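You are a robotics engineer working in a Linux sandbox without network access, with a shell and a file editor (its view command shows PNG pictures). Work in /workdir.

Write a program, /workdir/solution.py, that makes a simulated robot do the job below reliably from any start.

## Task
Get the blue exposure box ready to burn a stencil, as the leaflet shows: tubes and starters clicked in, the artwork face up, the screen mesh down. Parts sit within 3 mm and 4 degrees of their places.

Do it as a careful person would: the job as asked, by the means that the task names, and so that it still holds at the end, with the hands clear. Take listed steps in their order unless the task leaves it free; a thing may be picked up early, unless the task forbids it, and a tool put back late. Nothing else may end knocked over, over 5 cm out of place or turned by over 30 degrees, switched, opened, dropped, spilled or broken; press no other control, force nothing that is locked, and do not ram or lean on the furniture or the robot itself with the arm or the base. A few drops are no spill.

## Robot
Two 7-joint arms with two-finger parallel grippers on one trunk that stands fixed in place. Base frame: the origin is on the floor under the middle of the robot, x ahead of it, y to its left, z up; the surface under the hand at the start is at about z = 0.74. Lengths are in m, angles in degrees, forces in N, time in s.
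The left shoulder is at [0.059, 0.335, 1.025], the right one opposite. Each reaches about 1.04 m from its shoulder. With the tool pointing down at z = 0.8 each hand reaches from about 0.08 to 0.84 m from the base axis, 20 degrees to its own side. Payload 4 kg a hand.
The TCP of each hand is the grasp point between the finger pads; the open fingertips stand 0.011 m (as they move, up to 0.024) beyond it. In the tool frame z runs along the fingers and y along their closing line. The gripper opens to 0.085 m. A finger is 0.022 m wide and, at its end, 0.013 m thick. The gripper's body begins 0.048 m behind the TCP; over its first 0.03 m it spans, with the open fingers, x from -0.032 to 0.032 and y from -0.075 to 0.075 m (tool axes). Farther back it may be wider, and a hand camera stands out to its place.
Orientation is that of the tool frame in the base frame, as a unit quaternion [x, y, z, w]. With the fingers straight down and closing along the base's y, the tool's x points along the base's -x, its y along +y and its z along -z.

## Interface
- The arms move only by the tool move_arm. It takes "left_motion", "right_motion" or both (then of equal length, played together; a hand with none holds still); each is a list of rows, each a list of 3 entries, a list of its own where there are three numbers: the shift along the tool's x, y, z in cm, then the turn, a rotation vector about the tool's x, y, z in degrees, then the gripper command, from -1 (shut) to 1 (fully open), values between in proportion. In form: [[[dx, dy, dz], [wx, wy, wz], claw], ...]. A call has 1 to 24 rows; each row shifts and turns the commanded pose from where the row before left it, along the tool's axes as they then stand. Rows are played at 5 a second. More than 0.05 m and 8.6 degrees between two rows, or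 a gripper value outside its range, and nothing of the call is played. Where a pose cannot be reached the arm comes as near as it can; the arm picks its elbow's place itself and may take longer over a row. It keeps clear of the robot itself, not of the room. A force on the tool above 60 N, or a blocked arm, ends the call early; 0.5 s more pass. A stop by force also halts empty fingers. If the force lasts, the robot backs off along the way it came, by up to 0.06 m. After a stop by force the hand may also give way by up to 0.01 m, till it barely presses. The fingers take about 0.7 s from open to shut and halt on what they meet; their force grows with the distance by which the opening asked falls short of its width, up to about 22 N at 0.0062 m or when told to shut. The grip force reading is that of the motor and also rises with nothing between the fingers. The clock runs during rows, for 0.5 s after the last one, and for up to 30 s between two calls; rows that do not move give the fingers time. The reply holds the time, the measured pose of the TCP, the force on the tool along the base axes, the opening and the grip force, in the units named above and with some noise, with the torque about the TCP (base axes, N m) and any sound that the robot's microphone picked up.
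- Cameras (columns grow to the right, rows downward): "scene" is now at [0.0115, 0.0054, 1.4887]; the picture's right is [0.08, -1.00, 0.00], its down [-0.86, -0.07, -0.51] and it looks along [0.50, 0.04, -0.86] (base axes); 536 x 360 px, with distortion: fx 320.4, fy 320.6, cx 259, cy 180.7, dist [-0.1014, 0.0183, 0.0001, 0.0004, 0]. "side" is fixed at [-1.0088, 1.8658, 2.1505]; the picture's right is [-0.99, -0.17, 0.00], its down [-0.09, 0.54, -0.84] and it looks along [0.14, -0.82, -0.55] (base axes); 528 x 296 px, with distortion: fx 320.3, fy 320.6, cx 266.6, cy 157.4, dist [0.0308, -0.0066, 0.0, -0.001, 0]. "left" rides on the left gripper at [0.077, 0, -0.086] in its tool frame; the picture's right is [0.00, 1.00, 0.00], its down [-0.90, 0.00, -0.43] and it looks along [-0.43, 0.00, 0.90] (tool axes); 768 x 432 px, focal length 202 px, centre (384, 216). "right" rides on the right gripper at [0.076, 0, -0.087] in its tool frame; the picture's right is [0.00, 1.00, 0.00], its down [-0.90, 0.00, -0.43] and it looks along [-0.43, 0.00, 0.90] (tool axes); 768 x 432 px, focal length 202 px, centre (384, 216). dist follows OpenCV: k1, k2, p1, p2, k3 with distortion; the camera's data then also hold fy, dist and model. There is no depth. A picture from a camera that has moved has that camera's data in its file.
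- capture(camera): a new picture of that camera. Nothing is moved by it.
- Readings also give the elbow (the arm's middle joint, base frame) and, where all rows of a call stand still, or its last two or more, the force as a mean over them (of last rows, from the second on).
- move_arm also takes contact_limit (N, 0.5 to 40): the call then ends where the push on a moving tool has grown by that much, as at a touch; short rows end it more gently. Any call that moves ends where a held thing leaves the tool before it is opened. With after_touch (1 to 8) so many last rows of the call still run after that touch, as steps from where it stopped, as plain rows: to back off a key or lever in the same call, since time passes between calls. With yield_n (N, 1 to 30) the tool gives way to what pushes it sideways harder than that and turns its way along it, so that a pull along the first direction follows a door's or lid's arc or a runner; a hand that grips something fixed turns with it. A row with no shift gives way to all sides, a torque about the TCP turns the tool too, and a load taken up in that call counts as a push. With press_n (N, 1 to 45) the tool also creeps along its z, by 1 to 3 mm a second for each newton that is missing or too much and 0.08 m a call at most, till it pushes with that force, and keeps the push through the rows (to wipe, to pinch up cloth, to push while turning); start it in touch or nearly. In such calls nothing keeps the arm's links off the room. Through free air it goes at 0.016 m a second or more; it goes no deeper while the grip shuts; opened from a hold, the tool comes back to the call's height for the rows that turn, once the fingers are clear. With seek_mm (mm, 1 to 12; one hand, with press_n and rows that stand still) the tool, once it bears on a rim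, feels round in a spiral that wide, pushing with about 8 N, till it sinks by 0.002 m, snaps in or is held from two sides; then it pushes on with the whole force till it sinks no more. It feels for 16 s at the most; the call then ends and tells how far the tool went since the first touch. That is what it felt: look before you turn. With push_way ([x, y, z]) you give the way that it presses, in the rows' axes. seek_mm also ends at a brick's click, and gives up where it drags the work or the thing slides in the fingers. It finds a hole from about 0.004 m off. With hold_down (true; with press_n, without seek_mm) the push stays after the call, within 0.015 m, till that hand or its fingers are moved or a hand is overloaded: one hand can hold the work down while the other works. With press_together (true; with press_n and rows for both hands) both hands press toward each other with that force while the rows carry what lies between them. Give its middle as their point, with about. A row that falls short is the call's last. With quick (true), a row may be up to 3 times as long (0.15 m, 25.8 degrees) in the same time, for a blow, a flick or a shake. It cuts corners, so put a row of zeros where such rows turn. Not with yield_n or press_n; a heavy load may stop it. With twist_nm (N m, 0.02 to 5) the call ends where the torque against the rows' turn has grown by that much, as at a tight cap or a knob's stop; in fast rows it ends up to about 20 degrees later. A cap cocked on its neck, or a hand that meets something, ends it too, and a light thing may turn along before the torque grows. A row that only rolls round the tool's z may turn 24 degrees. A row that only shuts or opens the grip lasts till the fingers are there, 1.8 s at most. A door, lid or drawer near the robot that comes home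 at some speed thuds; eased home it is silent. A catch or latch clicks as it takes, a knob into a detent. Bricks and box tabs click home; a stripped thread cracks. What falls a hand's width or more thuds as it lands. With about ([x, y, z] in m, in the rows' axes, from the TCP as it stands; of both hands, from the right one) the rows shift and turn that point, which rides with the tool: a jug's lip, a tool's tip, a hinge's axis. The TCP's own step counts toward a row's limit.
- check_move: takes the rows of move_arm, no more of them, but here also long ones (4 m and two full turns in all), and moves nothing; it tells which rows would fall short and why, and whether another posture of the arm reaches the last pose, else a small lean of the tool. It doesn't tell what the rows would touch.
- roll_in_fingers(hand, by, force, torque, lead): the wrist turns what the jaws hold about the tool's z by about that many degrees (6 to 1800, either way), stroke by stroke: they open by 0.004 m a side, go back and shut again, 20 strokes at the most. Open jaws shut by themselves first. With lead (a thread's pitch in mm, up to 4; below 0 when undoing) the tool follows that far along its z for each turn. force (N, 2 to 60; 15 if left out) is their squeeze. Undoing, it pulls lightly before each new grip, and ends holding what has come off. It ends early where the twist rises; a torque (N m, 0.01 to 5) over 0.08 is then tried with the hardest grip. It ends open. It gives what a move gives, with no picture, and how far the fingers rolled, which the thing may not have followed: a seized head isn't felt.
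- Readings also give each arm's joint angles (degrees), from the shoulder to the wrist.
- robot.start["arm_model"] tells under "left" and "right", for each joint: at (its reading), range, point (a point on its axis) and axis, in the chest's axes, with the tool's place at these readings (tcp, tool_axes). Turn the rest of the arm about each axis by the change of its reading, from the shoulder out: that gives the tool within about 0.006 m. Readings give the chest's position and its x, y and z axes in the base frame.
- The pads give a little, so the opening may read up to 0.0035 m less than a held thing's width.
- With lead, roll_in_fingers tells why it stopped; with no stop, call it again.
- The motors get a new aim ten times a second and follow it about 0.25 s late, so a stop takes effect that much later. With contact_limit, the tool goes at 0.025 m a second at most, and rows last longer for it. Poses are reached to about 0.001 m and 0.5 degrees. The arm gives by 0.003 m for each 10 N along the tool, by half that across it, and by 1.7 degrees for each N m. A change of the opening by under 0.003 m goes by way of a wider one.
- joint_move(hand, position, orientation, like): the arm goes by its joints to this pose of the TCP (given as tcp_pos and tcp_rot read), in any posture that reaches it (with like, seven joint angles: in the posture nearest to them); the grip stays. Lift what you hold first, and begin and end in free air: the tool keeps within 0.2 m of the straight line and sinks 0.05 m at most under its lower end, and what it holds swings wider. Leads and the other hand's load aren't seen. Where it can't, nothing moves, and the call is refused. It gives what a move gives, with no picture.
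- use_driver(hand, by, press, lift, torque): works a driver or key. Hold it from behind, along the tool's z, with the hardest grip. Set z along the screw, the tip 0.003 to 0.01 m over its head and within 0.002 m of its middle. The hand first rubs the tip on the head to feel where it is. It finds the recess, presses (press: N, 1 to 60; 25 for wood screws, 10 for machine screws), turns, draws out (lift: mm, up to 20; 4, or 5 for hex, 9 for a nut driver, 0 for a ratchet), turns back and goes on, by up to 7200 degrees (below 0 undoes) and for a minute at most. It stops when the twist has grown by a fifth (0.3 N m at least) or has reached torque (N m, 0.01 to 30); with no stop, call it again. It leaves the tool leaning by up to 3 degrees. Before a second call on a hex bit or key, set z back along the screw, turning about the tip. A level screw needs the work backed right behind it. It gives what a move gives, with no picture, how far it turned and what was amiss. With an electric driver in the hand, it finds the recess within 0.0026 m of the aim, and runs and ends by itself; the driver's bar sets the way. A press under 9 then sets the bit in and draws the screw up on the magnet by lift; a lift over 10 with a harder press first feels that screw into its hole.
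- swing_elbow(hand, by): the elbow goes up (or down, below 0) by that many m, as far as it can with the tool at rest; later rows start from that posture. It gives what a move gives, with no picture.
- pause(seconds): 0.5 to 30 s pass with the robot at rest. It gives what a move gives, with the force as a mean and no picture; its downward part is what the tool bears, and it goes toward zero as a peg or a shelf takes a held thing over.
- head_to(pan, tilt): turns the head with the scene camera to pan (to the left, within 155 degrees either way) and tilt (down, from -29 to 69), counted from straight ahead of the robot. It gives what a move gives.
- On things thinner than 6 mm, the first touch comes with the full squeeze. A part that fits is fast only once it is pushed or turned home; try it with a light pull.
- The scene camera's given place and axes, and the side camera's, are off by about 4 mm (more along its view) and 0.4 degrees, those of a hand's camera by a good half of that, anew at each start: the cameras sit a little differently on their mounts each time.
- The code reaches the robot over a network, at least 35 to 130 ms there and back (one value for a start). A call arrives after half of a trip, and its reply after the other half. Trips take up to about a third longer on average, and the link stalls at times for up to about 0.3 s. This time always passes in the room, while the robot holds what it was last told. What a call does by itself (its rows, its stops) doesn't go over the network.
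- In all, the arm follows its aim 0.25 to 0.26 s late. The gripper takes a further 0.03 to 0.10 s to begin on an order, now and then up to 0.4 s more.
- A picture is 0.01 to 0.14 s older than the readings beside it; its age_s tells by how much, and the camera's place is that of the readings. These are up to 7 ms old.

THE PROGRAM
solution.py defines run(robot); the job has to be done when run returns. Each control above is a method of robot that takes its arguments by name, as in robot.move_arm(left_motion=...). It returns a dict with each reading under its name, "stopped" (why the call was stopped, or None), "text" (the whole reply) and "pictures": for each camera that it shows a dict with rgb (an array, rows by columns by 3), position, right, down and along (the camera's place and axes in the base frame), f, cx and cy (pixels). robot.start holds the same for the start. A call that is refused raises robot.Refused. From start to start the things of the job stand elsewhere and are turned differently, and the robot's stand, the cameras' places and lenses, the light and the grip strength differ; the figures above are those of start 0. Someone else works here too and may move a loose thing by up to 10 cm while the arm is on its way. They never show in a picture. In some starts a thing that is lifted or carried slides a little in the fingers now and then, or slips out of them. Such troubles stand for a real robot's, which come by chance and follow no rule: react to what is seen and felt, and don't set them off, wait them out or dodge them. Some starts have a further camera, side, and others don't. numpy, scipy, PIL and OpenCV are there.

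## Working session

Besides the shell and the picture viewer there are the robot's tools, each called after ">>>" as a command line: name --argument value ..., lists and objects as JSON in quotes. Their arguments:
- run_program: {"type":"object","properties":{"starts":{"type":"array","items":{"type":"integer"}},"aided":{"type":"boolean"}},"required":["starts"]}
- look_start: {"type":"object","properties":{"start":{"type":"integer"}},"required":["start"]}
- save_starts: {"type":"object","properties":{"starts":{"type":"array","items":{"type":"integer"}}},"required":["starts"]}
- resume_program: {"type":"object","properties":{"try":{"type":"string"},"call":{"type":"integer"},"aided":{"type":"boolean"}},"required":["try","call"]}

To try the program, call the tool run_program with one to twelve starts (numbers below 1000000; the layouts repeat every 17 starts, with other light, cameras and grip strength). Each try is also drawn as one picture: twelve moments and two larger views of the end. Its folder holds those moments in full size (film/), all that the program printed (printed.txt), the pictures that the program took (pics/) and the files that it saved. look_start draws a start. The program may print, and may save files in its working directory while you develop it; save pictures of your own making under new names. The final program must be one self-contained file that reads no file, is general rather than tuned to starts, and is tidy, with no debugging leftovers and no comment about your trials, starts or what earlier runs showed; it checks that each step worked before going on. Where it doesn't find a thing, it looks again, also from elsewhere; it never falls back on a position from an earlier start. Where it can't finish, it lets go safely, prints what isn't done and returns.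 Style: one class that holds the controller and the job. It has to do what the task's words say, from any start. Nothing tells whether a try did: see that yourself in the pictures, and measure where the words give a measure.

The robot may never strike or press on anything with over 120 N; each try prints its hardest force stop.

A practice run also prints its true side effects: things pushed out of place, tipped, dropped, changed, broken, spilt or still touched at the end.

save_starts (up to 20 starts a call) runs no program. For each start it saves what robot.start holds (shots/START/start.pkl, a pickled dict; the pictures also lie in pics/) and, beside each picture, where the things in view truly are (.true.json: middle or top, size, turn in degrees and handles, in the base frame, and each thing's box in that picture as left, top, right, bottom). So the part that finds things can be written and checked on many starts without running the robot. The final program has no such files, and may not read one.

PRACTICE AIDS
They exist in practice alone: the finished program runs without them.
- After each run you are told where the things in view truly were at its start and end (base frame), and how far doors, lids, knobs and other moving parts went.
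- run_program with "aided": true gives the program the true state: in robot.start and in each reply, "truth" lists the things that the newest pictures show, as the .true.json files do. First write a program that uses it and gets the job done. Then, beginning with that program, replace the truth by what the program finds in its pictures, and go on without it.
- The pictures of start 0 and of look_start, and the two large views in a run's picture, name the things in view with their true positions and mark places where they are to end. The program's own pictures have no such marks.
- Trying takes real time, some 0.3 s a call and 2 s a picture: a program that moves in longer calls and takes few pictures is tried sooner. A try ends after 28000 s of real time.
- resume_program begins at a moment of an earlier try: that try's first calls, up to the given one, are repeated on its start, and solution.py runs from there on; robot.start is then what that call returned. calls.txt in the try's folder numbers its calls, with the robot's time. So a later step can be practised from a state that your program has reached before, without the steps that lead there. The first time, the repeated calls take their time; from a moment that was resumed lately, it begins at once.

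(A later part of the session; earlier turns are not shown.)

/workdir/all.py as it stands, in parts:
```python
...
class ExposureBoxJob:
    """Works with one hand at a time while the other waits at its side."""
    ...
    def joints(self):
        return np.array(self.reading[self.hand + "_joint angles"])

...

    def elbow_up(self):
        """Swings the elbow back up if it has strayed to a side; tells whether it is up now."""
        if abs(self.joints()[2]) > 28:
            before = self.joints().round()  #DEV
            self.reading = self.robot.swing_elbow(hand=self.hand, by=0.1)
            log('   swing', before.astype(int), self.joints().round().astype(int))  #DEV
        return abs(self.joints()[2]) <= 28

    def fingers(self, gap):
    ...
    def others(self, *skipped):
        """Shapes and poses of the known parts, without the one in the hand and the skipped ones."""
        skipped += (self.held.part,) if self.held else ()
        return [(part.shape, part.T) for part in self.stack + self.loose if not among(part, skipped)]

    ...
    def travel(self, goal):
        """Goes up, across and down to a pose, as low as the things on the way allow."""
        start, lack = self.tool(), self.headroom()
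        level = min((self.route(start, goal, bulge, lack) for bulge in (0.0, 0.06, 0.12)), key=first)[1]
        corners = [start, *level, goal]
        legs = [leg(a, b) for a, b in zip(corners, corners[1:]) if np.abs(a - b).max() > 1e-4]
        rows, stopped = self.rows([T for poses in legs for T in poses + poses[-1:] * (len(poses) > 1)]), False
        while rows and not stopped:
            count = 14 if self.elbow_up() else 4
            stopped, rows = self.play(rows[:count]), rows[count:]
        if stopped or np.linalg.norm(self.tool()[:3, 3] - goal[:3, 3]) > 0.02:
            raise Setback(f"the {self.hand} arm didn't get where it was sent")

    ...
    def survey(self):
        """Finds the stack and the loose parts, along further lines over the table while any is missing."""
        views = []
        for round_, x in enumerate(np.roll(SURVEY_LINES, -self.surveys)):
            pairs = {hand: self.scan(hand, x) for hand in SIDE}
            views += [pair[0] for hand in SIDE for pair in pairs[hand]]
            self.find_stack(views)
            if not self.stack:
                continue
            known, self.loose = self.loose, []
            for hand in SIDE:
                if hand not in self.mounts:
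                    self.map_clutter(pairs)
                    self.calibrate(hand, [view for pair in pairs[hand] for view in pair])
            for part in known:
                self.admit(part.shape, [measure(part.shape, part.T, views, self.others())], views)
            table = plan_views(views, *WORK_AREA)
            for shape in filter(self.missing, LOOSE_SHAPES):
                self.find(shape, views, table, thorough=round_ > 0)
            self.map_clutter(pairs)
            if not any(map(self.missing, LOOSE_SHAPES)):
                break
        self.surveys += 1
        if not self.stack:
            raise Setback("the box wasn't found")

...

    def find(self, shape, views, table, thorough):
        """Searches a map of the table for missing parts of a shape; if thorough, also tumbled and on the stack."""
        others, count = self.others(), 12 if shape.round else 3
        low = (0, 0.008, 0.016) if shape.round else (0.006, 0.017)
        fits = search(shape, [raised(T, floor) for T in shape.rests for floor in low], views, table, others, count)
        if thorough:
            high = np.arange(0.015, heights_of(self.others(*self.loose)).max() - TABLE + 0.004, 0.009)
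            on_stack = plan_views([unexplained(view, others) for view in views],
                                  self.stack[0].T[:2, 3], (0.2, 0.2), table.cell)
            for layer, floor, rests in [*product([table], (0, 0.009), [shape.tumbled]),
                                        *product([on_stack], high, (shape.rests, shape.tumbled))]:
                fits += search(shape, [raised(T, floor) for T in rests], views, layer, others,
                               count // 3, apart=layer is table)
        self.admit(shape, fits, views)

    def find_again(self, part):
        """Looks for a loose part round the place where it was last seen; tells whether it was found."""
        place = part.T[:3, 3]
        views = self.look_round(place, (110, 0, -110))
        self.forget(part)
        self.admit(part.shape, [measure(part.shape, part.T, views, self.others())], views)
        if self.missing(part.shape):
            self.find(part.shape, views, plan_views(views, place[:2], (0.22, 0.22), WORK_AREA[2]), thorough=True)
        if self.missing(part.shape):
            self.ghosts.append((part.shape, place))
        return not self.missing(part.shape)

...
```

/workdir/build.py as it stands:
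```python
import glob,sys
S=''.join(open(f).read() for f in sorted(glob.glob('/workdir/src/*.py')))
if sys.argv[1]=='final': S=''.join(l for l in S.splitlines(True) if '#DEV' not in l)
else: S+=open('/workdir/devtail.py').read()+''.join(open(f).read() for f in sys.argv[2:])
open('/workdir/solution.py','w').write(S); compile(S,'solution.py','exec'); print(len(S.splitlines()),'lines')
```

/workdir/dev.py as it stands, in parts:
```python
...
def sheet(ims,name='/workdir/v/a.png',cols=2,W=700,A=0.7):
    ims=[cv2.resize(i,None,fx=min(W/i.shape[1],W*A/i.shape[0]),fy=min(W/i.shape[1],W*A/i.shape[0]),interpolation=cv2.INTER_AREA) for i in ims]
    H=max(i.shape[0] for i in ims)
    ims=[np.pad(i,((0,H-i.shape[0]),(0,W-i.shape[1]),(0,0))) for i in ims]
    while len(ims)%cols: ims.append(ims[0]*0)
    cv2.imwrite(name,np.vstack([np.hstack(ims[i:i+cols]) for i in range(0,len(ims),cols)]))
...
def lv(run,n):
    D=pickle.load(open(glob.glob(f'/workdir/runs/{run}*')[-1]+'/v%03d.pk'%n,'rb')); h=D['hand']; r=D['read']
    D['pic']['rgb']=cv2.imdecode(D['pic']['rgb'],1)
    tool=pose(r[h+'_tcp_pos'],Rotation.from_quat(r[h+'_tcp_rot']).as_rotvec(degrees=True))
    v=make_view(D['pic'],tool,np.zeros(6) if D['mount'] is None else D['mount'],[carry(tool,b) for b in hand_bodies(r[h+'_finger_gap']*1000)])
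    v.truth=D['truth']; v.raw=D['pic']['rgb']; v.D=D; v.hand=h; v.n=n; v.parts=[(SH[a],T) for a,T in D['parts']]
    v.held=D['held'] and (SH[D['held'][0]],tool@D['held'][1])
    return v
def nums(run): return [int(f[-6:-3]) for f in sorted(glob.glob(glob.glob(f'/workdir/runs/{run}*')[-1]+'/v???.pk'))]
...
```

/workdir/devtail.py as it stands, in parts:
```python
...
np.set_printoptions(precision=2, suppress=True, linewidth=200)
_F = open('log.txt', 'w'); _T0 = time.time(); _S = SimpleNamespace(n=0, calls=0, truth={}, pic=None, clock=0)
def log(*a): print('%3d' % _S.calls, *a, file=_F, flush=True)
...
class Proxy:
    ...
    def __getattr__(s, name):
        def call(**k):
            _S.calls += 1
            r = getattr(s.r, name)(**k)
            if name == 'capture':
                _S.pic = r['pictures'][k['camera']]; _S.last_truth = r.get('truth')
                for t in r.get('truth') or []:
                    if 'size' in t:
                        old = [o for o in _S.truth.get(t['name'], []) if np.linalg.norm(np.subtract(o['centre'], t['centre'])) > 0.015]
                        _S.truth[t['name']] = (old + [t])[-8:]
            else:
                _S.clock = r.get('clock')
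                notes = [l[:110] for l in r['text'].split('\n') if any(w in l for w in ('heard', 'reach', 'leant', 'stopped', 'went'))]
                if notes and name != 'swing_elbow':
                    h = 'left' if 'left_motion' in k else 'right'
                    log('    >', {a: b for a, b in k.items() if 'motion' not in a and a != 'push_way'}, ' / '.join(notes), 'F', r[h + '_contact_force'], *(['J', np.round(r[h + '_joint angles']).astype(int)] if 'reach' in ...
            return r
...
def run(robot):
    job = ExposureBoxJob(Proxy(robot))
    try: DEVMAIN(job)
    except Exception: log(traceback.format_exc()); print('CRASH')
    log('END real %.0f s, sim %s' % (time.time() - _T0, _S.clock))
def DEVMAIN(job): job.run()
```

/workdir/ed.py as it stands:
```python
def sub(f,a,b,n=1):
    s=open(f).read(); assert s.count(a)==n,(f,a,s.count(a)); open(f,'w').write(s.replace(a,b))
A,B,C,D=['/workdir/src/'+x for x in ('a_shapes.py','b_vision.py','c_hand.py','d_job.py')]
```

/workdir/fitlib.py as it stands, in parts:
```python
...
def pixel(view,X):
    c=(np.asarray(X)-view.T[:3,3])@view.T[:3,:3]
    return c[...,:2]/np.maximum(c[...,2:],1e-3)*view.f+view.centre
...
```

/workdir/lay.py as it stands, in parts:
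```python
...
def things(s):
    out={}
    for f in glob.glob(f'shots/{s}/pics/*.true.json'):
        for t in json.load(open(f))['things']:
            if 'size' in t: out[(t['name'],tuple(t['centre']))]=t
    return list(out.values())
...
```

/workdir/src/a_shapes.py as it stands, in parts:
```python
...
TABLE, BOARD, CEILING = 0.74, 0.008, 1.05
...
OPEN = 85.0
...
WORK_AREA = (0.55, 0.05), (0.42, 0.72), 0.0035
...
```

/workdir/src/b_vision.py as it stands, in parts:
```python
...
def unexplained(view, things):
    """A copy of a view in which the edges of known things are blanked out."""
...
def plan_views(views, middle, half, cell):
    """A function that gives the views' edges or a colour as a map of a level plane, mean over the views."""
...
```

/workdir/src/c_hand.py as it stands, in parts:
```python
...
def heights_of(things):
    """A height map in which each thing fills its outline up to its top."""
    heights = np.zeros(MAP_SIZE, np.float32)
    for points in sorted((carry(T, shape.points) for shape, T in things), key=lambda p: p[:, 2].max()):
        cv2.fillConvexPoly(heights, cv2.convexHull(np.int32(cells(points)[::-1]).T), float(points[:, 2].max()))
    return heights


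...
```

```bash
cd /workdir && cat > e3.py <<'E'
from ed import *
sub(D,'''        if abs(self.joints()[2]) > 28:
            before = self.joints().round()  #DEV
            self.reading = self.robot.swing_elbow(hand=self.hand, by=0.1)
            log('   swing', before.astype(int), self.joints().round().astype(int))  #DEV
        return abs(self.joints()[2]) <= 28
''','''        if self.strayed():
            before = self.joints().round()  #DEV
            self.reading = self.robot.swing_elbow(hand=self.hand, by=0.1)
            if abs(before[2]) > 36: log('   swing', before.astype(int), self.joints().round().astype(int))  #DEV
        return not self.strayed()
''')
sub(D,'''    def elbow_up(self):''','''    def strayed(self):
        """Whether the upper arm has rolled so far that the elbow leans to a side; outward counts sooner."""
        return not -18 < self.joints()[2] < 30

    def elbow_up(self):''')
sub(D,'count = 14 if self.elbow_up() else 4','count = 10 if self.elbow_up() else 5')
sub(D,'        if abs(self.joints()[2]) > 28:\n            self.reading = self.robot.joint_move','        if self.strayed():\n            self.reading = self.robot.joint_move')
sub(D,'''    def find(self, shape, views, table, thorough):
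        """Searches a map of the table for missing parts of a shape; if thorough, also tumbled and on the stack."""''','''    def find(self, shape, views, table, near=None):
        """Searches a map of the table for missing parts of a shape; near a place, also tumbled and on other things."""''')
sub(D,'''        if thorough:
            high = np.arange(0.015, heights_of(self.others(*self.loose)).max() - TABLE + 0.004, 0.009)
            on_stack = plan_views([unexplained(view, others) for view in views],
                                  self.stack[0].T[:2, 3], (0.2, 0.2), table.cell)
            for layer, floor, rests in [*product([table], (0, 0.009), [shape.tumbled]),
                                        *product([on_stack], high, (shape.rests, shape.tumbled))]:''','''        if near is not None:
            high = np.arange(0.015, heights_of(others).max() - TABLE + 0.004, 0.009)
            aloft = plan_views([unexplained(view, others) for view in views], near[:2], (0.22, 0.22), table.cell)
            for layer, floor, rests in [*product([table], (0, 0.009), [shape.tumbled]),
                                        *product([aloft], high, (shape.rests, shape.tumbled))]:''')
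sub(D,'self.find(shape, views, table, thorough=round_ > 0)','self.find(shape, views, table, self.stack[0].T[:3, 3] if round_ else None)')
sub(D,'(0.22, 0.22), WORK_AREA[2]), thorough=True)','(0.22, 0.22), WORK_AREA[2]), place)')
sub('devtail.py','''            r = getattr(s.r, name)(**k)
''','''            r = HOOK(s.r, name, k) or getattr(s.r, name)(**k)
''')
sub('devtail.py','''def DEVMAIN(job): job.run()''','''def DEVMAIN(job): job.run()
def HOOK(robot, name, k): pass''')
sub('devtail.py','''    job = ExposureBoxJob(Proxy(robot))
''','''    job = _S.job = ExposureBoxJob(Proxy(robot))
''')
sub('devtail.py','''                _S.clock = r.get('clock')
''','''                _S.clock = r.get('clock'); _S.elbow = max(_S.elbow, (-r['right_elbow'][1], _S.calls)); _S.lelbow = max(_S.lelbow, (r['left_elbow'][1], _S.calls))
''')
sub('devtail.py','pic=None, clock=0','pic=None, clock=0, elbow=(0, 0), lelbow=(0, 0)')
sub('devtail.py',"sim %s' % (time.time() - _T0, _S.clock))","sim %s' % (time.time() - _T0, _S.clock), 'elbows', _S.elbow, _S.lelbow)")
E
python e3.py
cat > drop.py <<'E'

# practice only: let each part go once on its way, to exercise the recovery
DROP = dict(tube=0.6, starter=0.6, deck=0.5, artwork=0.5, screen=0.5, pad=0.5, weight=0.6)
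_D = SimpleNamespace(at=-1, left=None, rng=None)
def HOOK(robot, name, k):
    job = _S.job
    if _D.rng is None: _D.rng = np.random.default_rng(int(abs(robot.start['left_tcp_pos'][2] * 1e4) + np.sum(robot.start['left_joint angles']) * 10) % 100000)
    if name != 'move_arm' or not job.held or len(k) > 1: return
    key, rows = next(iter(k.items()))
    if _D.at != len(job.stack):
        _D.at = len(job.stack); _D.left = int(_D.rng.integers(8, 30)) if _D.rng.random() < DROP[job.held.part.shape.name] else None
    if _D.left is None: return
    if _D.left >= len(rows) - 1:
        _D.left = max(0, _D.left - len(rows)); return
    n, _D.left = _D.left, None
    wide = min(1.0, 2 * (job.held.grip.width + 14) / OPEN - 1)
    robot.move_arm(**{key: rows[:n] + [[a, b, wide] for a, b, c in rows[n:n + 3]]})
    log('DROPPED', job.held.part.shape.name)
    robot.pause(seconds=0.5)
    _S.calls += 2
    return robot.move_arm(**{key: [[[0, 0, 0], [0, 0, 0], -1]] * 5})
E
python build.py dev drop.py
```

```text
1669 lines
```

>>> run_program --starts '[69,70,71,72,73,74]' --aided true

```text
start 69: the program ran to its end; ended at 2125 s after 1116 calls; force stops 0; side effects: none; picture: runs/024_start69/film.png
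truly, at the start (base frame, m): exposure box middle [0.506, 0.072, 0.771], turned 165.0 degrees; window deck middle [0.632, 0.376, 0.773], turned 100.0 degrees; artwork plate middle [0.464, 0.387, 0.761], turned -85.0 degrees; coated screen middle [0.65, -0.21, 0.768], turned -87.0 degrees; pressure pad middle [0.516, -0.178, 0.775], turned -87.0 degrees; ring weight middle [0.547, 0.582, 0.75], turned 26.0 degrees; ring weight middle [0.42, 0.249, 0.757], turned -169.0 degrees; lamp tube middle [0.392, -0.315, 0.756], turned 92.0 degrees; lamp tube middle [0.517, -0.384, 0.753], turned 61.0 degrees; lamp starter middle [0.473, -0.276, 0.766], turned 139.0 degrees; lamp starter middle [0.627, -0.337, 0.766], turned -152.0 degrees; lamp board middle [0.553, -0.216, 0.75], turned -87.0 degrees; deck board middle [0.564, 0.395, 0.749], turned -85.0 degrees
truly, at the end (base frame, m): exposure box middle [0.506, 0.072, 0.771], turned 165.0 degrees; window deck middle [0.506, 0.073, 0.81], turned 165.0 degrees; artwork plate middle [0.506, 0.074, 0.805], turned -16.0 degrees; coated screen middle [0.505, 0.073, 0.818], turned 165.0 degrees; pressure pad middle [0.505, 0.073, 0.837], turned 164.0 degrees; ring weight middle [0.465, 0.085, 0.843], turned -53.0 degrees; ring weight middle [0.454, 0.232, 0.759], turned -107.0 degrees; lamp tube middle [0.494, 0.028, 0.774], turned 165.0 degrees; lamp tube middle [0.505, 0.069, 0.774], turned -15.0 degrees; deck board middle [0.564, 0.395, 0.749], turned -85.0 degrees; lamp board middle [0.553, -0.216, 0.75], turned -87.0 degrees; green t-shirt middle [0.598, 0.738, 0.766]
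Not done: weight (no weight was found).

start 70: the program ran to its end; ended at 544 s after 306 calls; force stops 0; side effects: none; picture: runs/024_start70/film.png
truly, at the start (base frame, m): exposure box middle [0.576, 0.113, 0.771], turned -56.0 degrees; window deck middle [0.718, 0.434, 0.77], turned -6.0 degrees; artwork plate middle [0.462, 0.41, 0.761], turned -90.0 degrees; coated screen middle [0.727, -0.28, 0.767], turned -33.0 degrees; pressure pad middle [0.524, -0.195, 0.775], turned -81.0 degrees; ring weight middle [0.443, 0.595, 0.75], turned -25.0 degrees; ring weight middle [0.393, 0.198, 0.75], turned -171.0 degrees; lamp tube middle [0.562, -0.035, 0.748], turned 10.0 degrees; lamp tube middle [0.48, -0.339, 0.756], turned -79.0 degrees; lamp starter middle [0.412, -0.23, 0.766], turned 101.0 degrees; lamp starter middle [0.412, 0.061, 0.758], turned 80.0 degrees; lamp board middle [0.565, -0.229, 0.75], turned -81.0 degrees; deck board middle [0.562, 0.41, 0.749], turned -90.0 degrees
truly, at the end (base frame, m): exposure box middle [0.576, 0.113, 0.771], turned -56.0 degrees; window deck middle [0.718, 0.434, 0.77], turned -6.0 degrees; artwork plate middle [0.462, 0.41, 0.761], turned -90.0 degrees; coated screen middle [0.727, -0.28, 0.767], turned -33.0 degrees; pressure pad middle [0.524, -0.195, 0.775], turned -81.0 degrees; ring weight middle [0.443, 0.595, 0.75], turned -25.0 degrees; ring weight middle [0.393, 0.198, 0.75], turned -171.0 degrees; lamp tube middle [0.579, 0.115, 0.774], turned -56.0 degrees; lamp tube middle [0.614, 0.139, 0.774], turned 124.0 degrees; lamp starter middle [0.412, -0.23, 0.766], turned 101.0 degrees; lamp starter middle [0.504, 0.096, 0.767], turned 35.0 degrees; deck board middle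 [0.562, 0.41, 0.749], turned -90.0 degrees; lamp board middle [0.565, -0.229, 0.75], turned -81.0 degrees; green t-shirt middle [0.598, 0.738, 0.766]
Not done: starter, starter, deck, artwork, screen, pad, weight, weight (the starter couldn't be gripped).

start 71: the program ran to its end; ended at 1256 s after 722 calls; force stops 0; side effects: none; picture: runs/024_start71/film.png
truly, at the start (base frame, m): exposure box middle [0.391, 0.131, 0.771], turned 105.0 degrees; window deck middle [0.571, 0.471, 0.773], turned 126.0 degrees; artwork plate middle [0.383, 0.406, 0.761], turned -89.0 degrees; coated screen middle [0.667, -0.227, 0.764], turned 179.0 degrees; pressure pad middle [0.446, -0.174, 0.775], turned -91.0 degrees; ring weight middle [0.376, 0.53, 0.758], turned -53.0 degrees; ring weight middle [0.621, 0.283, 0.758], turned -124.0 degrees; lamp tube middle [0.327, -0.171, 0.76], turned -91.0 degrees; lamp tube middle [0.413, -0.382, 0.748], turned -9.0 degrees; lamp starter middle [0.377, -0.056, 0.758], turned -139.0 degrees; lamp starter middle [0.532, 0.065, 0.758], turned 142.0 degrees; deck board middle [0.483, 0.407, 0.749], turned -89.0 degrees; lamp board middle [0.48, -0.214, 0.75], turned -91.0 degrees; leaflet middle [0.798, 0.099, 0.873], turned -96.0 degrees
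truly, at the end (base frame, m): exposure box middle [0.391, 0.131, 0.771], turned 105.0 degrees; window deck middle [0.391, 0.132, 0.81], turned 106.0 degrees; artwork plate middle [0.39, 0.132, 0.805], turned 105.0 degrees; coated screen middle [0.391, 0.133, 0.818], turned -74.0 degrees; pressure pad middle [0.391, 0.132, 0.837], turned -74.0 degrees; ring weight middle [0.403, 0.09, 0.843], turned -141.0 degrees; ring weight middle [0.38, 0.173, 0.843], turned 83.0 degrees; lamp tube middle [0.387, 0.13, 0.774], turned -75.0 degrees; lamp tube middle [0.346, 0.119, 0.774], turned 105.0 degrees; deck board middle [0.483, 0.407, 0.749], turned -89.0 degrees; green t-shirt middle [0.498, 0.738, 0.766]; lamp board middle [0.48, -0.214, 0.75], turned -91.0 degrees
The box is ready.

start 72: the program ran to its end; ended at 1432 s after 673 calls; force stops 0; side effects: none; picture: runs/024_start72/film.png
truly, at the start (base frame, m): exposure box middle [0.591, 0.051, 0.771], turned 58.0 degrees; window deck middle [0.631, 0.376, 0.773], turned -165.0 degrees; artwork plate middle [0.463, 0.352, 0.761], turned -89.0 degrees; coated screen middle [0.662, -0.28, 0.768], turned -90.0 degrees; pressure pad middle [0.53, -0.276, 0.775], turned 92.0 degrees; ring weight middle [0.387, 0.48, 0.756], turned 114.0 degrees; ring weight middle [0.614, 0.534, 0.75], turned -18.0 degrees; lamp tube middle [0.365, -0.145, 0.748], turned -87.0 degrees; lamp tube middle [0.547, -0.102, 0.748], turned 179.0 degrees; lamp starter middle [0.616, -0.409, 0.766], turned 54.0 degrees; lamp starter middle [0.397, -0.268, 0.766], turned 161.0 degrees; lamp board middle [0.565, -0.28, 0.75], turned -90.0 degrees; deck board middle [0.563, 0.353, 0.749], turned -89.0 degrees
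truly, at the end (base frame, m): exposure box middle [0.591, 0.051, 0.771], turned 58.0 degrees; window deck middle [0.631, 0.376, 0.773], turned -165.0 degrees; artwork plate middle [0.463, 0.352, 0.761], turned -89.0 degrees; coated screen middle [0.662, -0.28, 0.768], turned -90.0 degrees; pressure pad middle [0.53, -0.276, 0.775], turned 92.0 degrees; ring weight middle [0.387, 0.48, 0.756], turned 114.0 degrees; ring weight middle [0.614, 0.534, 0.75], turned -18.0 degrees; lamp tube middle [0.526, 0.074, 0.763], turned -121.0 degrees; lamp tube middle [0.552, 0.075, 0.774], turned 58.0 degrees; lamp starter middle [0.616, -0.409, 0.766], turned 54.0 degrees; lamp starter middle [0.397, -0.268, 0.766], turned 161.0 degrees; lamp board middle [0.565, -0.28, 0.75], turned -90.0 degrees; deck board middle [0.563, 0.353, 0.749], turned -89.0 degrees; green t-shirt middle [0.598, 0.687, 0.766]
Not done: tube, starter, starter, deck, artwork, screen, pad, weight, weight (no tube was found).

start 73: the program ran to its end; ended at 1814 s after 990 calls; force stops 0; side effects: none; picture: runs/024_start73/film.png
truly, at the start (base frame, m): exposure box middle [0.46, 0.06, 0.771], turned -101.0 degrees; window deck middle [0.46, 0.357, 0.773], turned -89.0 degrees; artwork plate middle [0.332, 0.355, 0.761], turned -90.0 degrees; coated screen middle [0.474, -0.413, 0.76], turned -132.0 degrees; pressure pad middle [0.399, -0.219, 0.775], turned -87.0 degrees; ring weight middle [0.264, 0.381, 0.758], turned -17.0 degrees; ring weight middle [0.408, 0.518, 0.75], turned 139.0 degrees; lamp tube middle [0.303, -0.159, 0.758], turned 82.0 degrees; lamp tube middle [0.517, -0.091, 0.748], turned 172.0 degrees; lamp starter middle [0.296, -0.315, 0.766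], turned 2.0 degrees; lamp starter middle [0.279, -0.442, 0.758], turned 173.0 degrees; deck board middle [0.432, 0.354, 0.749], turned -90.0 degrees; lamp board middle [0.436, -0.257, 0.75], turned -87.0 degrees; leaflet middle [0.77, 0.067, 0.873], turned -93.0 degrees
truly, at the end (base frame, m): exposure box middle [0.46, 0.06, 0.771], turned -101.0 degrees; window deck middle [0.46, 0.061, 0.81], turned 79.0 degrees; artwork plate middle [0.296, 0.094, 0.743], turned -101.0 degrees; coated screen middle [0.48, -0.418, 0.76], turned -135.0 degrees; pressure pad middle [0.405, -0.229, 0.775], turned -85.0 degrees; ring weight middle [0.264, 0.381, 0.758], turned -17.0 degrees; ring weight middle [0.408, 0.518, 0.75], turned 139.0 degrees; lamp tube middle [0.505, 0.051, 0.774], turned 79.0 degrees; lamp tube middle [0.464, 0.06, 0.774], turned -101.0 degrees; deck board middle [0.432, 0.354, 0.749], turned -90.0 degrees; green t-shirt middle [0.448, 0.687, 0.766]; lamp board middle [0.444, -0.266, 0.75], turned -85.0 degrees; blue ink pot middle [0.772, -0.57, 0.784], turned -111.0 degrees
Not done: artwork, screen, pad, weight, weight (no artwork was found).

start 74: the program ran to its end; ended at 952 s after 480 calls; force stops 0; side effects: none; picture: runs/024_start74/film.png
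truly, at the start (base frame, m): exposure box middle [0.534, 0.028, 0.771], turned 121.0 degrees; window deck middle [0.543, 0.409, 0.773], turned 70.0 degrees; artwork plate middle [0.369, 0.371, 0.761], turned -91.0 degrees; coated screen middle [0.583, -0.304, 0.767], turned 80.0 degrees; pressure pad middle [0.438, -0.219, 0.775], turned -89.0 degrees; ring weight middle [0.339, 0.108, 0.75], turned -82.0 degrees; ring weight middle [0.361, 0.179, 0.75], turned 72.0 degrees; lamp tube middle [0.336, -0.378, 0.756], turned -149.0 degrees; lamp tube middle [0.437, -0.377, 0.756], turned 99.0 degrees; lamp starter middle [0.578, -0.172, 0.766], turned 5.0 degrees; lamp starter middle [0.633, -0.174, 0.766], turned -19.0 degrees; lamp board middle [0.474, -0.258, 0.75], turned -89.0 degrees; deck board middle [0.469, 0.369, 0.749], turned -91.0 degrees; leaflet middle [0.786, 0.022, 0.873], turned -91.0 degrees
truly, at the end (base frame, m): exposure box middle [0.534, 0.028, 0.771], turned 121.0 degrees; window deck middle [0.543, 0.409, 0.773], turned 70.0 degrees; artwork plate middle [0.369, 0.371, 0.761], turned -91.0 degrees; coated screen middle [0.583, -0.304, 0.767], turned 80.0 degrees; pressure pad middle [0.438, -0.219, 0.775], turned -89.0 degrees; ring weight middle [0.339, 0.108, 0.75], turned -82.0 degrees; ring weight middle [0.361, 0.179, 0.75], turned 72.0 degrees; lamp tube middle [0.53, 0.026, 0.774], turned 121.0 degrees; lamp tube middle [0.495, 0.004, 0.774], turned -59.0 degrees; lamp starter middle [0.579, 0.07, 0.765], turned -108.0 degrees; lamp starter middle [0.597, 0.013, 0.773], turned 2.0 degrees; deck board middle [0.469, 0.369, 0.749], turned -91.0 degrees; green t-shirt middle [0.498, 0.688, 0.766]; lamp board middle [0.474, -0.258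, 0.75], turned -89.0 degrees
Not done: starter, deck, artwork, screen, pad, weight, weight (the starter couldn't be gripped).
```

```bash
cd /workdir; for d in runs/024*; do echo "== $d"; grep -E "DROPPED|LOST|SETBACK|REFUSED|CHECK|END|Error|stroke|rolled|OBST|swing|leant|^ *[0-9]+ plan.* [2-9][0-9]\.[0-9] \[" $d/log.txt | awk '/CHECK/{c=c" "substr($3,1,3) $4"/"$6; next} /LOST/{next} /slipped/{next} {if(c)print c; c=""; print substr($0,1,110)} END{if(c)print c}'; done
```

```text
== runs/024_start69
 tub0.8/0.5
128 DROPPED tube
141 stroke right 5.0 [-0.2  -0.98  0.  ] 0.009000000000000001 tilt 12 roll 42
142    swing [ 53  37  37  78 -22  72 -95] [  37   34    9   78   -5   69 -108]
151 stroke right 6.3 [-0.24 -0.97  0.  ] 0.009000000000000001 tilt 12 roll 39
159  rolled [ -5.3 -17.9  -2.1]
160 stroke right 1.7 [-0.24 -0.97  0.  ] 0.017 tilt 12 roll 39
164 stroke right 1.9 [-0.24 -0.97  0.  ] 0.017 tilt 12 roll 39
170  rolled [ -8.5 -32.4  -3.6]
171 plan tube left 42.1 [-0.02  0.    0.04] gc 3.9 tilt 15 roll 30
189  OBSTACLE [ 0.16  0.01 -0.01] [-1.2, -2.7, 1.4] [-0.24 -0.96 -0.13]
190 stroke right 6.0 [-0.25 -0.97  0.  ] 0.017 tilt 0 roll 43
200 stroke right 6.1 [-0.26 -0.97  0.  ] 0.017 tilt 0 roll 43
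206  rolled [ -9.1 -33.7  -2. ]
219  OBSTACLE [-0.18 -0.05 -0.06] [-1.3, -0.6, 8.0] [-0.23 -0.97 -0.07]
220 stroke right 47.9 [0.23 0.97 0.  ] 0.017 tilt 0 roll 46
225 stroke right 48.0 [0.23 0.97 0.  ] 0.017 tilt 0 roll 47
231  rolled [ 7.7 34.   0. ]
232 stroke right 6.4 [-0.23 -0.97  0.  ] 0.017 tilt 12 roll 45
237 stroke right 9.4 [-0.25 -0.97  0.  ] 0.017 tilt 12 roll 43
243 SETBACK the tube couldn't be gripped
256 plan tube left 42.5 [-0.02  0.    0.04] gc 3.9 tilt 18 roll 29
268 stroke right 6.4 [-0.23 -0.97  0.  ] 0.017 tilt 12 roll 44
278 stroke right 6.4 [-0.22 -0.97  0.  ] 0.017 tilt 12 roll 45
284  rolled [ -8.1 -34.   -3.7]
285 plan tube left 21.4 [-0.02  0.    0.03] gc 3.6 tilt 3 roll 32
295 plan tube left 22.8 [-0.02  0.    0.03] gc 3.6 tilt 11 roll 32
 tub0.4/0.8 sta1.0/2.2 sta0.9/1.7 dec0.2/0.0 art0.6/0.4 scr0.7/0.1 pad1.0/0.1
613    swing [ -5  35  44  64 -24  88 -49] [-18  32  18  63  -9  85 -59]
628 DROPPED weight
 wei0.7/0.0
709 DROPPED weight
823 SETBACK no weight was found
899 SETBACK the weight isn't where it was
913    swing [ 28  41  37  72 -24  75 -95] [  15   38   11   71   -7   72 -107]
1013 SETBACK no weight was found
1113 SETBACK no weight was found
1116 END real 4315 s, sim 2124.7 elbows (0.4483, 112) (0.4905, 624)
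== runs/024_start70
 52    swing [ 46  38  40  77 -25  73 -18] [ 35  35  19  76 -12  70 -28]
 tub0.4/0.8 tub0.5/0.4
178 DROPPED starter
259 SETBACK the starter couldn't be gripped
273 SETBACK the starter couldn't be gripped
287 SETBACK the starter couldn't be gripped
300 SETBACK the starter couldn't be gripped
306 END real 803 s, sim 543.8 elbows (0.3812, 216) (0.4165, 200)
== runs/024_start71
  7    swing [139 -28 111  96  28  74 147] [154 -19 139  96  13  70 162]
  9    swing [144 -18 130  91  14  77 149] [154 -16 145  91   9  77 154]
 11    swing [144 -16 144  91  10  77 124] [144 -16 144  91  10  77 124]
 13    swing [139 -17 148  89   9  77  94] [139 -17 148  89   9  77  95]
 15    swing [132 -19 150  85   9  78  64] [133 -19 150  85   9  78  65]
105 DROPPED tube
 tub0.3/0.7
191 DROPPED tube
218 plan tube left 36.0 [-0.02  0.    0.01] gc 0.8 tilt 12 roll -99
 tub0.3/0.9 sta1.4/0.0 sta1.3/1.6 dec0.6/0.1
385 DROPPED artwork
 art0.8/0.1 scr0.9/0.2
526 DROPPED pad
 pad1.1/0.2 wei1.9/0.0
657 DROPPED weight
 wei1.0/0.0
722 END real 1857 s, sim 1256.3 elbows (0.3607, 176) (0.5408, 5)
== runs/024_start72
 57    swing [ 47  49  42  58 -31  84 -81] [ 41  46  26  57 -19  80 -87]
 76    swing [ 53  51  39  52 -29  85 -91] [ 44  48  17  51 -12  82 -99]
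 96 DROPPED tube
111 SETBACK the tube couldn't be gripped
113    swing [ 62  42  37  62 -24  82 -97] [  59   41   29   62  -18   81 -100]
 tub0.6/0.1
263 SETBACK no tube was found
361 stroke right 15.6 [-1.   -0.02  0.  ] 0.005 tilt 0 roll -6
367 SETBACK the tube isn't where it was
376    swing [ 21  49  38  54 -28  84 -59] [ 12  47  17  54 -12  81 -68]
474 SETBACK no tube was found
571 SETBACK no tube was found
669 SETBACK no tube was found
673 END real 2874 s, sim 1431.7 elbows (0.3858, 432) (0.4474, 4)
== runs/024_start73
 52    swing [ 61  32  39  87 -21  68 -88] [ 57  31  32  87 -17  67 -91]
101 DROPPED tube
116    swing [ 60  46  39  61 -27  81 -96] [  53   44   22   60  -15   78 -103]
128 plan tube left 27.7 [-0.02  0.    0.01] gc 0.4 tilt 2 roll -68
 tub0.8/0.3
180  OBSTACLE [-0.16  0.04  0.07] [-3.1, 0.2, 7.8] [-0.15 -0.99 -0.05]
181 stroke right 7.7 [0.14 0.99 0.  ] 0.011 tilt 0 roll -34
185 stroke right 7.1 [0.14 0.99 0.  ] 0.011 tilt 0 roll -34
191  rolled [ 3.2 21.9  0.1]
 tub0.3/0.3 sta0.6/0.0
300 DROPPED starter
313 plan starter left 26.2 [-0.02  0.    0.03] gc 6.1 tilt 42 roll -88
327 plan starter left 28.9 [-0.02  0.    0.03] gc 6.1 tilt 41 roll -87
337 plan starter left 32.0 [-0.02  0.    0.03] gc 6.1 tilt 41 roll -88
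341 SETBACK the starter isn't where it was
350    swing [ 89  44  40  67 -27  78 -52] [ 81  41  23  67 -15  75 -60]
359    swing [24 10 39 96 -6 76 49] [24 10 39 97 -6 76 49]
361    swing [  7  18  39  88 -12  79  78] [-7 16 19 87 -5 78 71]
370 plan starter right 21.1 [0.01 0.   0.02] gc 2.2 tilt 61 roll 71
380  OBSTACLE [ 0.    0.5  -0.09] [-2.4, -1.3, 5.8] [0.97 0.23 0.  ]
381 plan starter right 20.8 [0.01 0.   0.03] gc 3.2 tilt 59 roll -97
393 plan starter right 23.5 [0.01 0.   0.03] gc 3.2 tilt 59 roll -95
401  OBSTACLE [-0.08  0.79  0.02] [-0.1, 0.4, 6.9] [-0.97 -0.24 -0.06]
402 plan starter right 37.5 [0.02 0.   0.02] gc 5.1 tilt 45 roll -100
407 plan starter right 39.1 [0.02 0.   0.02] gc 5.1 tilt 44 roll -99
421    swing [ -3  34 -41 113   2  33  74] [  7  30 -26 113 -14  35  90]
 sta4.1/7.1 sta0.2/0.0 dec0.8/0.3
584 DROPPED artwork
597    swing [ 62  30  37  90 -19  66 -95] [  56   28   27   90  -14   65 -100]
694 SETBACK no artwork was found
793 SETBACK no artwork was found
890 SETBACK no artwork was found
986 SETBACK no artwork was found
990 END real 2805 s, sim 1813.7 elbows (0.5101, 402) (0.4159, 766)
== runs/024_start74
 73    swing [ 58  47  43  61 -30  82 -80] [ 52  45  29  61 -20  79 -86]
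 92 DROPPED tube
 tub0.3/0.5
163 DROPPED tube
177    swing [ 59  36  41  82 -24  71 -44] [ 46  32  20  82 -11  68 -54]
179 stroke right 4.3 [-0.7  -0.71  0.  ] 0.014 tilt 12 roll 14
186 stroke right 4.1 [-0.7  -0.72  0.  ] 0.014 tilt 12 roll 14
192  rolled [-20.1 -20.   -2.5]
203 stroke right 3.9 [-0.71 -0.71  0.  ] 0.014 tilt 12 roll 13
213 stroke right 3.7 [-0.71 -0.71  0.  ] 0.014 tilt 12 roll 13
219  rolled [-19.5 -20.3  -2.6]
224    swing [ 86  42  55 120 -21  18 -72] [  63   32   20  119   48   24 -138]
226 plan tube right 20.3 [-0.02  0.   -0.03] gc 2.1 tilt 24 roll 102
238  OBSTACLE [ 0.19  0.02 -0.02] [-0.7, -0.2, 7.8] [0.66 0.7  0.29]
239 plan tube right 22.7 [-0.02  0.    0.04] gc 5.0 tilt 30 roll -80
246    swing [ 83  40  46 113   3  28 -96] [  67   35   22  112   34   32 -125]
248 plan tube right 26.9 [-0.02  0.    0.04] gc 5.0 tilt 30 roll -80
255  OBSTACLE [-0.02  0.01 -0.02] [-2.0, -0.7, 4.9] [-0.69 -0.71 -0.15]
256 SETBACK the tube couldn't be gripped
272 plan tube left 31.6 [-0.02  0.   -0.  ] gc 1.9 tilt 37 roll -2
286 plan tube left 26.0 [-0.02  0.    0.01] gc 1.4 tilt 33 roll -0
293  OBSTACLE [-0.01  0.04 -0.01] [-3.5, 1.2, 6.1] [-0.65 -0.7  -0.3 ]
294 stroke right 40.8 [0.7  0.71 0.  ] 0.005 tilt 0 roll 14
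304 plan tube left 32.4 [-0.02  0.    0.03] gc 2.1 tilt 22 roll 1
313 plan tube left 40.1 [-0.02  0.    0.03] gc 2.1 tilt 23 roll 1
 tub0.8/0.1
355 SETBACK the starter isn't where it was
389 DROPPED starter
 sta0.5/2.0
418 DROPPED starter
432 SETBACK the starter couldn't be gripped
445 SETBACK the starter couldn't be gripped
460 SETBACK the starter couldn't be gripped
474 SETBACK the starter couldn't be gripped
476    swing [ 53  50  38  47 -28  90 -99] [  45   48   13   46   -9   87 -108]
480 END real 1250 s, sim 952.4 elbows (0.3941, 98) (0.3966, 13)
```

```bash
cd /workdir && cat > q12.py <<'E'
from dev import *
def crop(v,P,h=60,S=4):
    c=pixel(v,np.array([P]))[0].astype(int); x0,y0=max(c[0]-int(h*1.4),0),max(c[1]-h,0)
    return cv2.resize(v.raw[y0:y0+2*h,x0:x0+int(2.8*h),::-1],None,fx=S,fy=S,interpolation=cv2.INTER_CUBIC)
if __name__=='__main__':
  ims=[]
  for run,after,name,P in (('024_start69',709,'weight',[0.454,0.232,0.759]),('024_start70',178,'starter',[0.504,0.096,0.767]),('024_start72',155,'tube',[0.526,0.074,0.763]),('024_start73',584,'artwork',[0.296,0.094,0.743]),('024_start74',418,'starter',[0.579,0.07,0.765])):
    ns=[n for n in nums(run) if n>after][:3]
    for n in ns:
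        v=lv(run,n); ims.append(crop(v,P,80))
    print(run,ns,[ (t['centre'],t.get('tilt'),t['yaw']) for t in v.truth if name in t['name']])
  sheet(ims,cols=3,W=520)
E
python q12.py
```

```text
024_start69 [718, 723, 726] [([0.465, 0.085, 0.843], 0, -53.0), ([0.454, 0.232, 0.759], 90, -107.0)]
024_start70 [185, 188, 192] [([0.412, -0.23, 0.766], 0, 101.0), ([0.504, 0.096, 0.767], 84, 35.0)]
024_start72 [158, 160, 164] [([0.526, 0.074, 0.763], 171, -121.0), ([0.547, -0.102, 0.748], 84, 179.0)]
024_start73 [590, 593, 596] [([0.296, 0.094, 0.743], 180, -101.0)]
024_start74 [426, 429, 432] [([0.579, 0.07, 0.765], 90, -108.0), ([0.597, 0.013, 0.773], 0, 2.0)]
```

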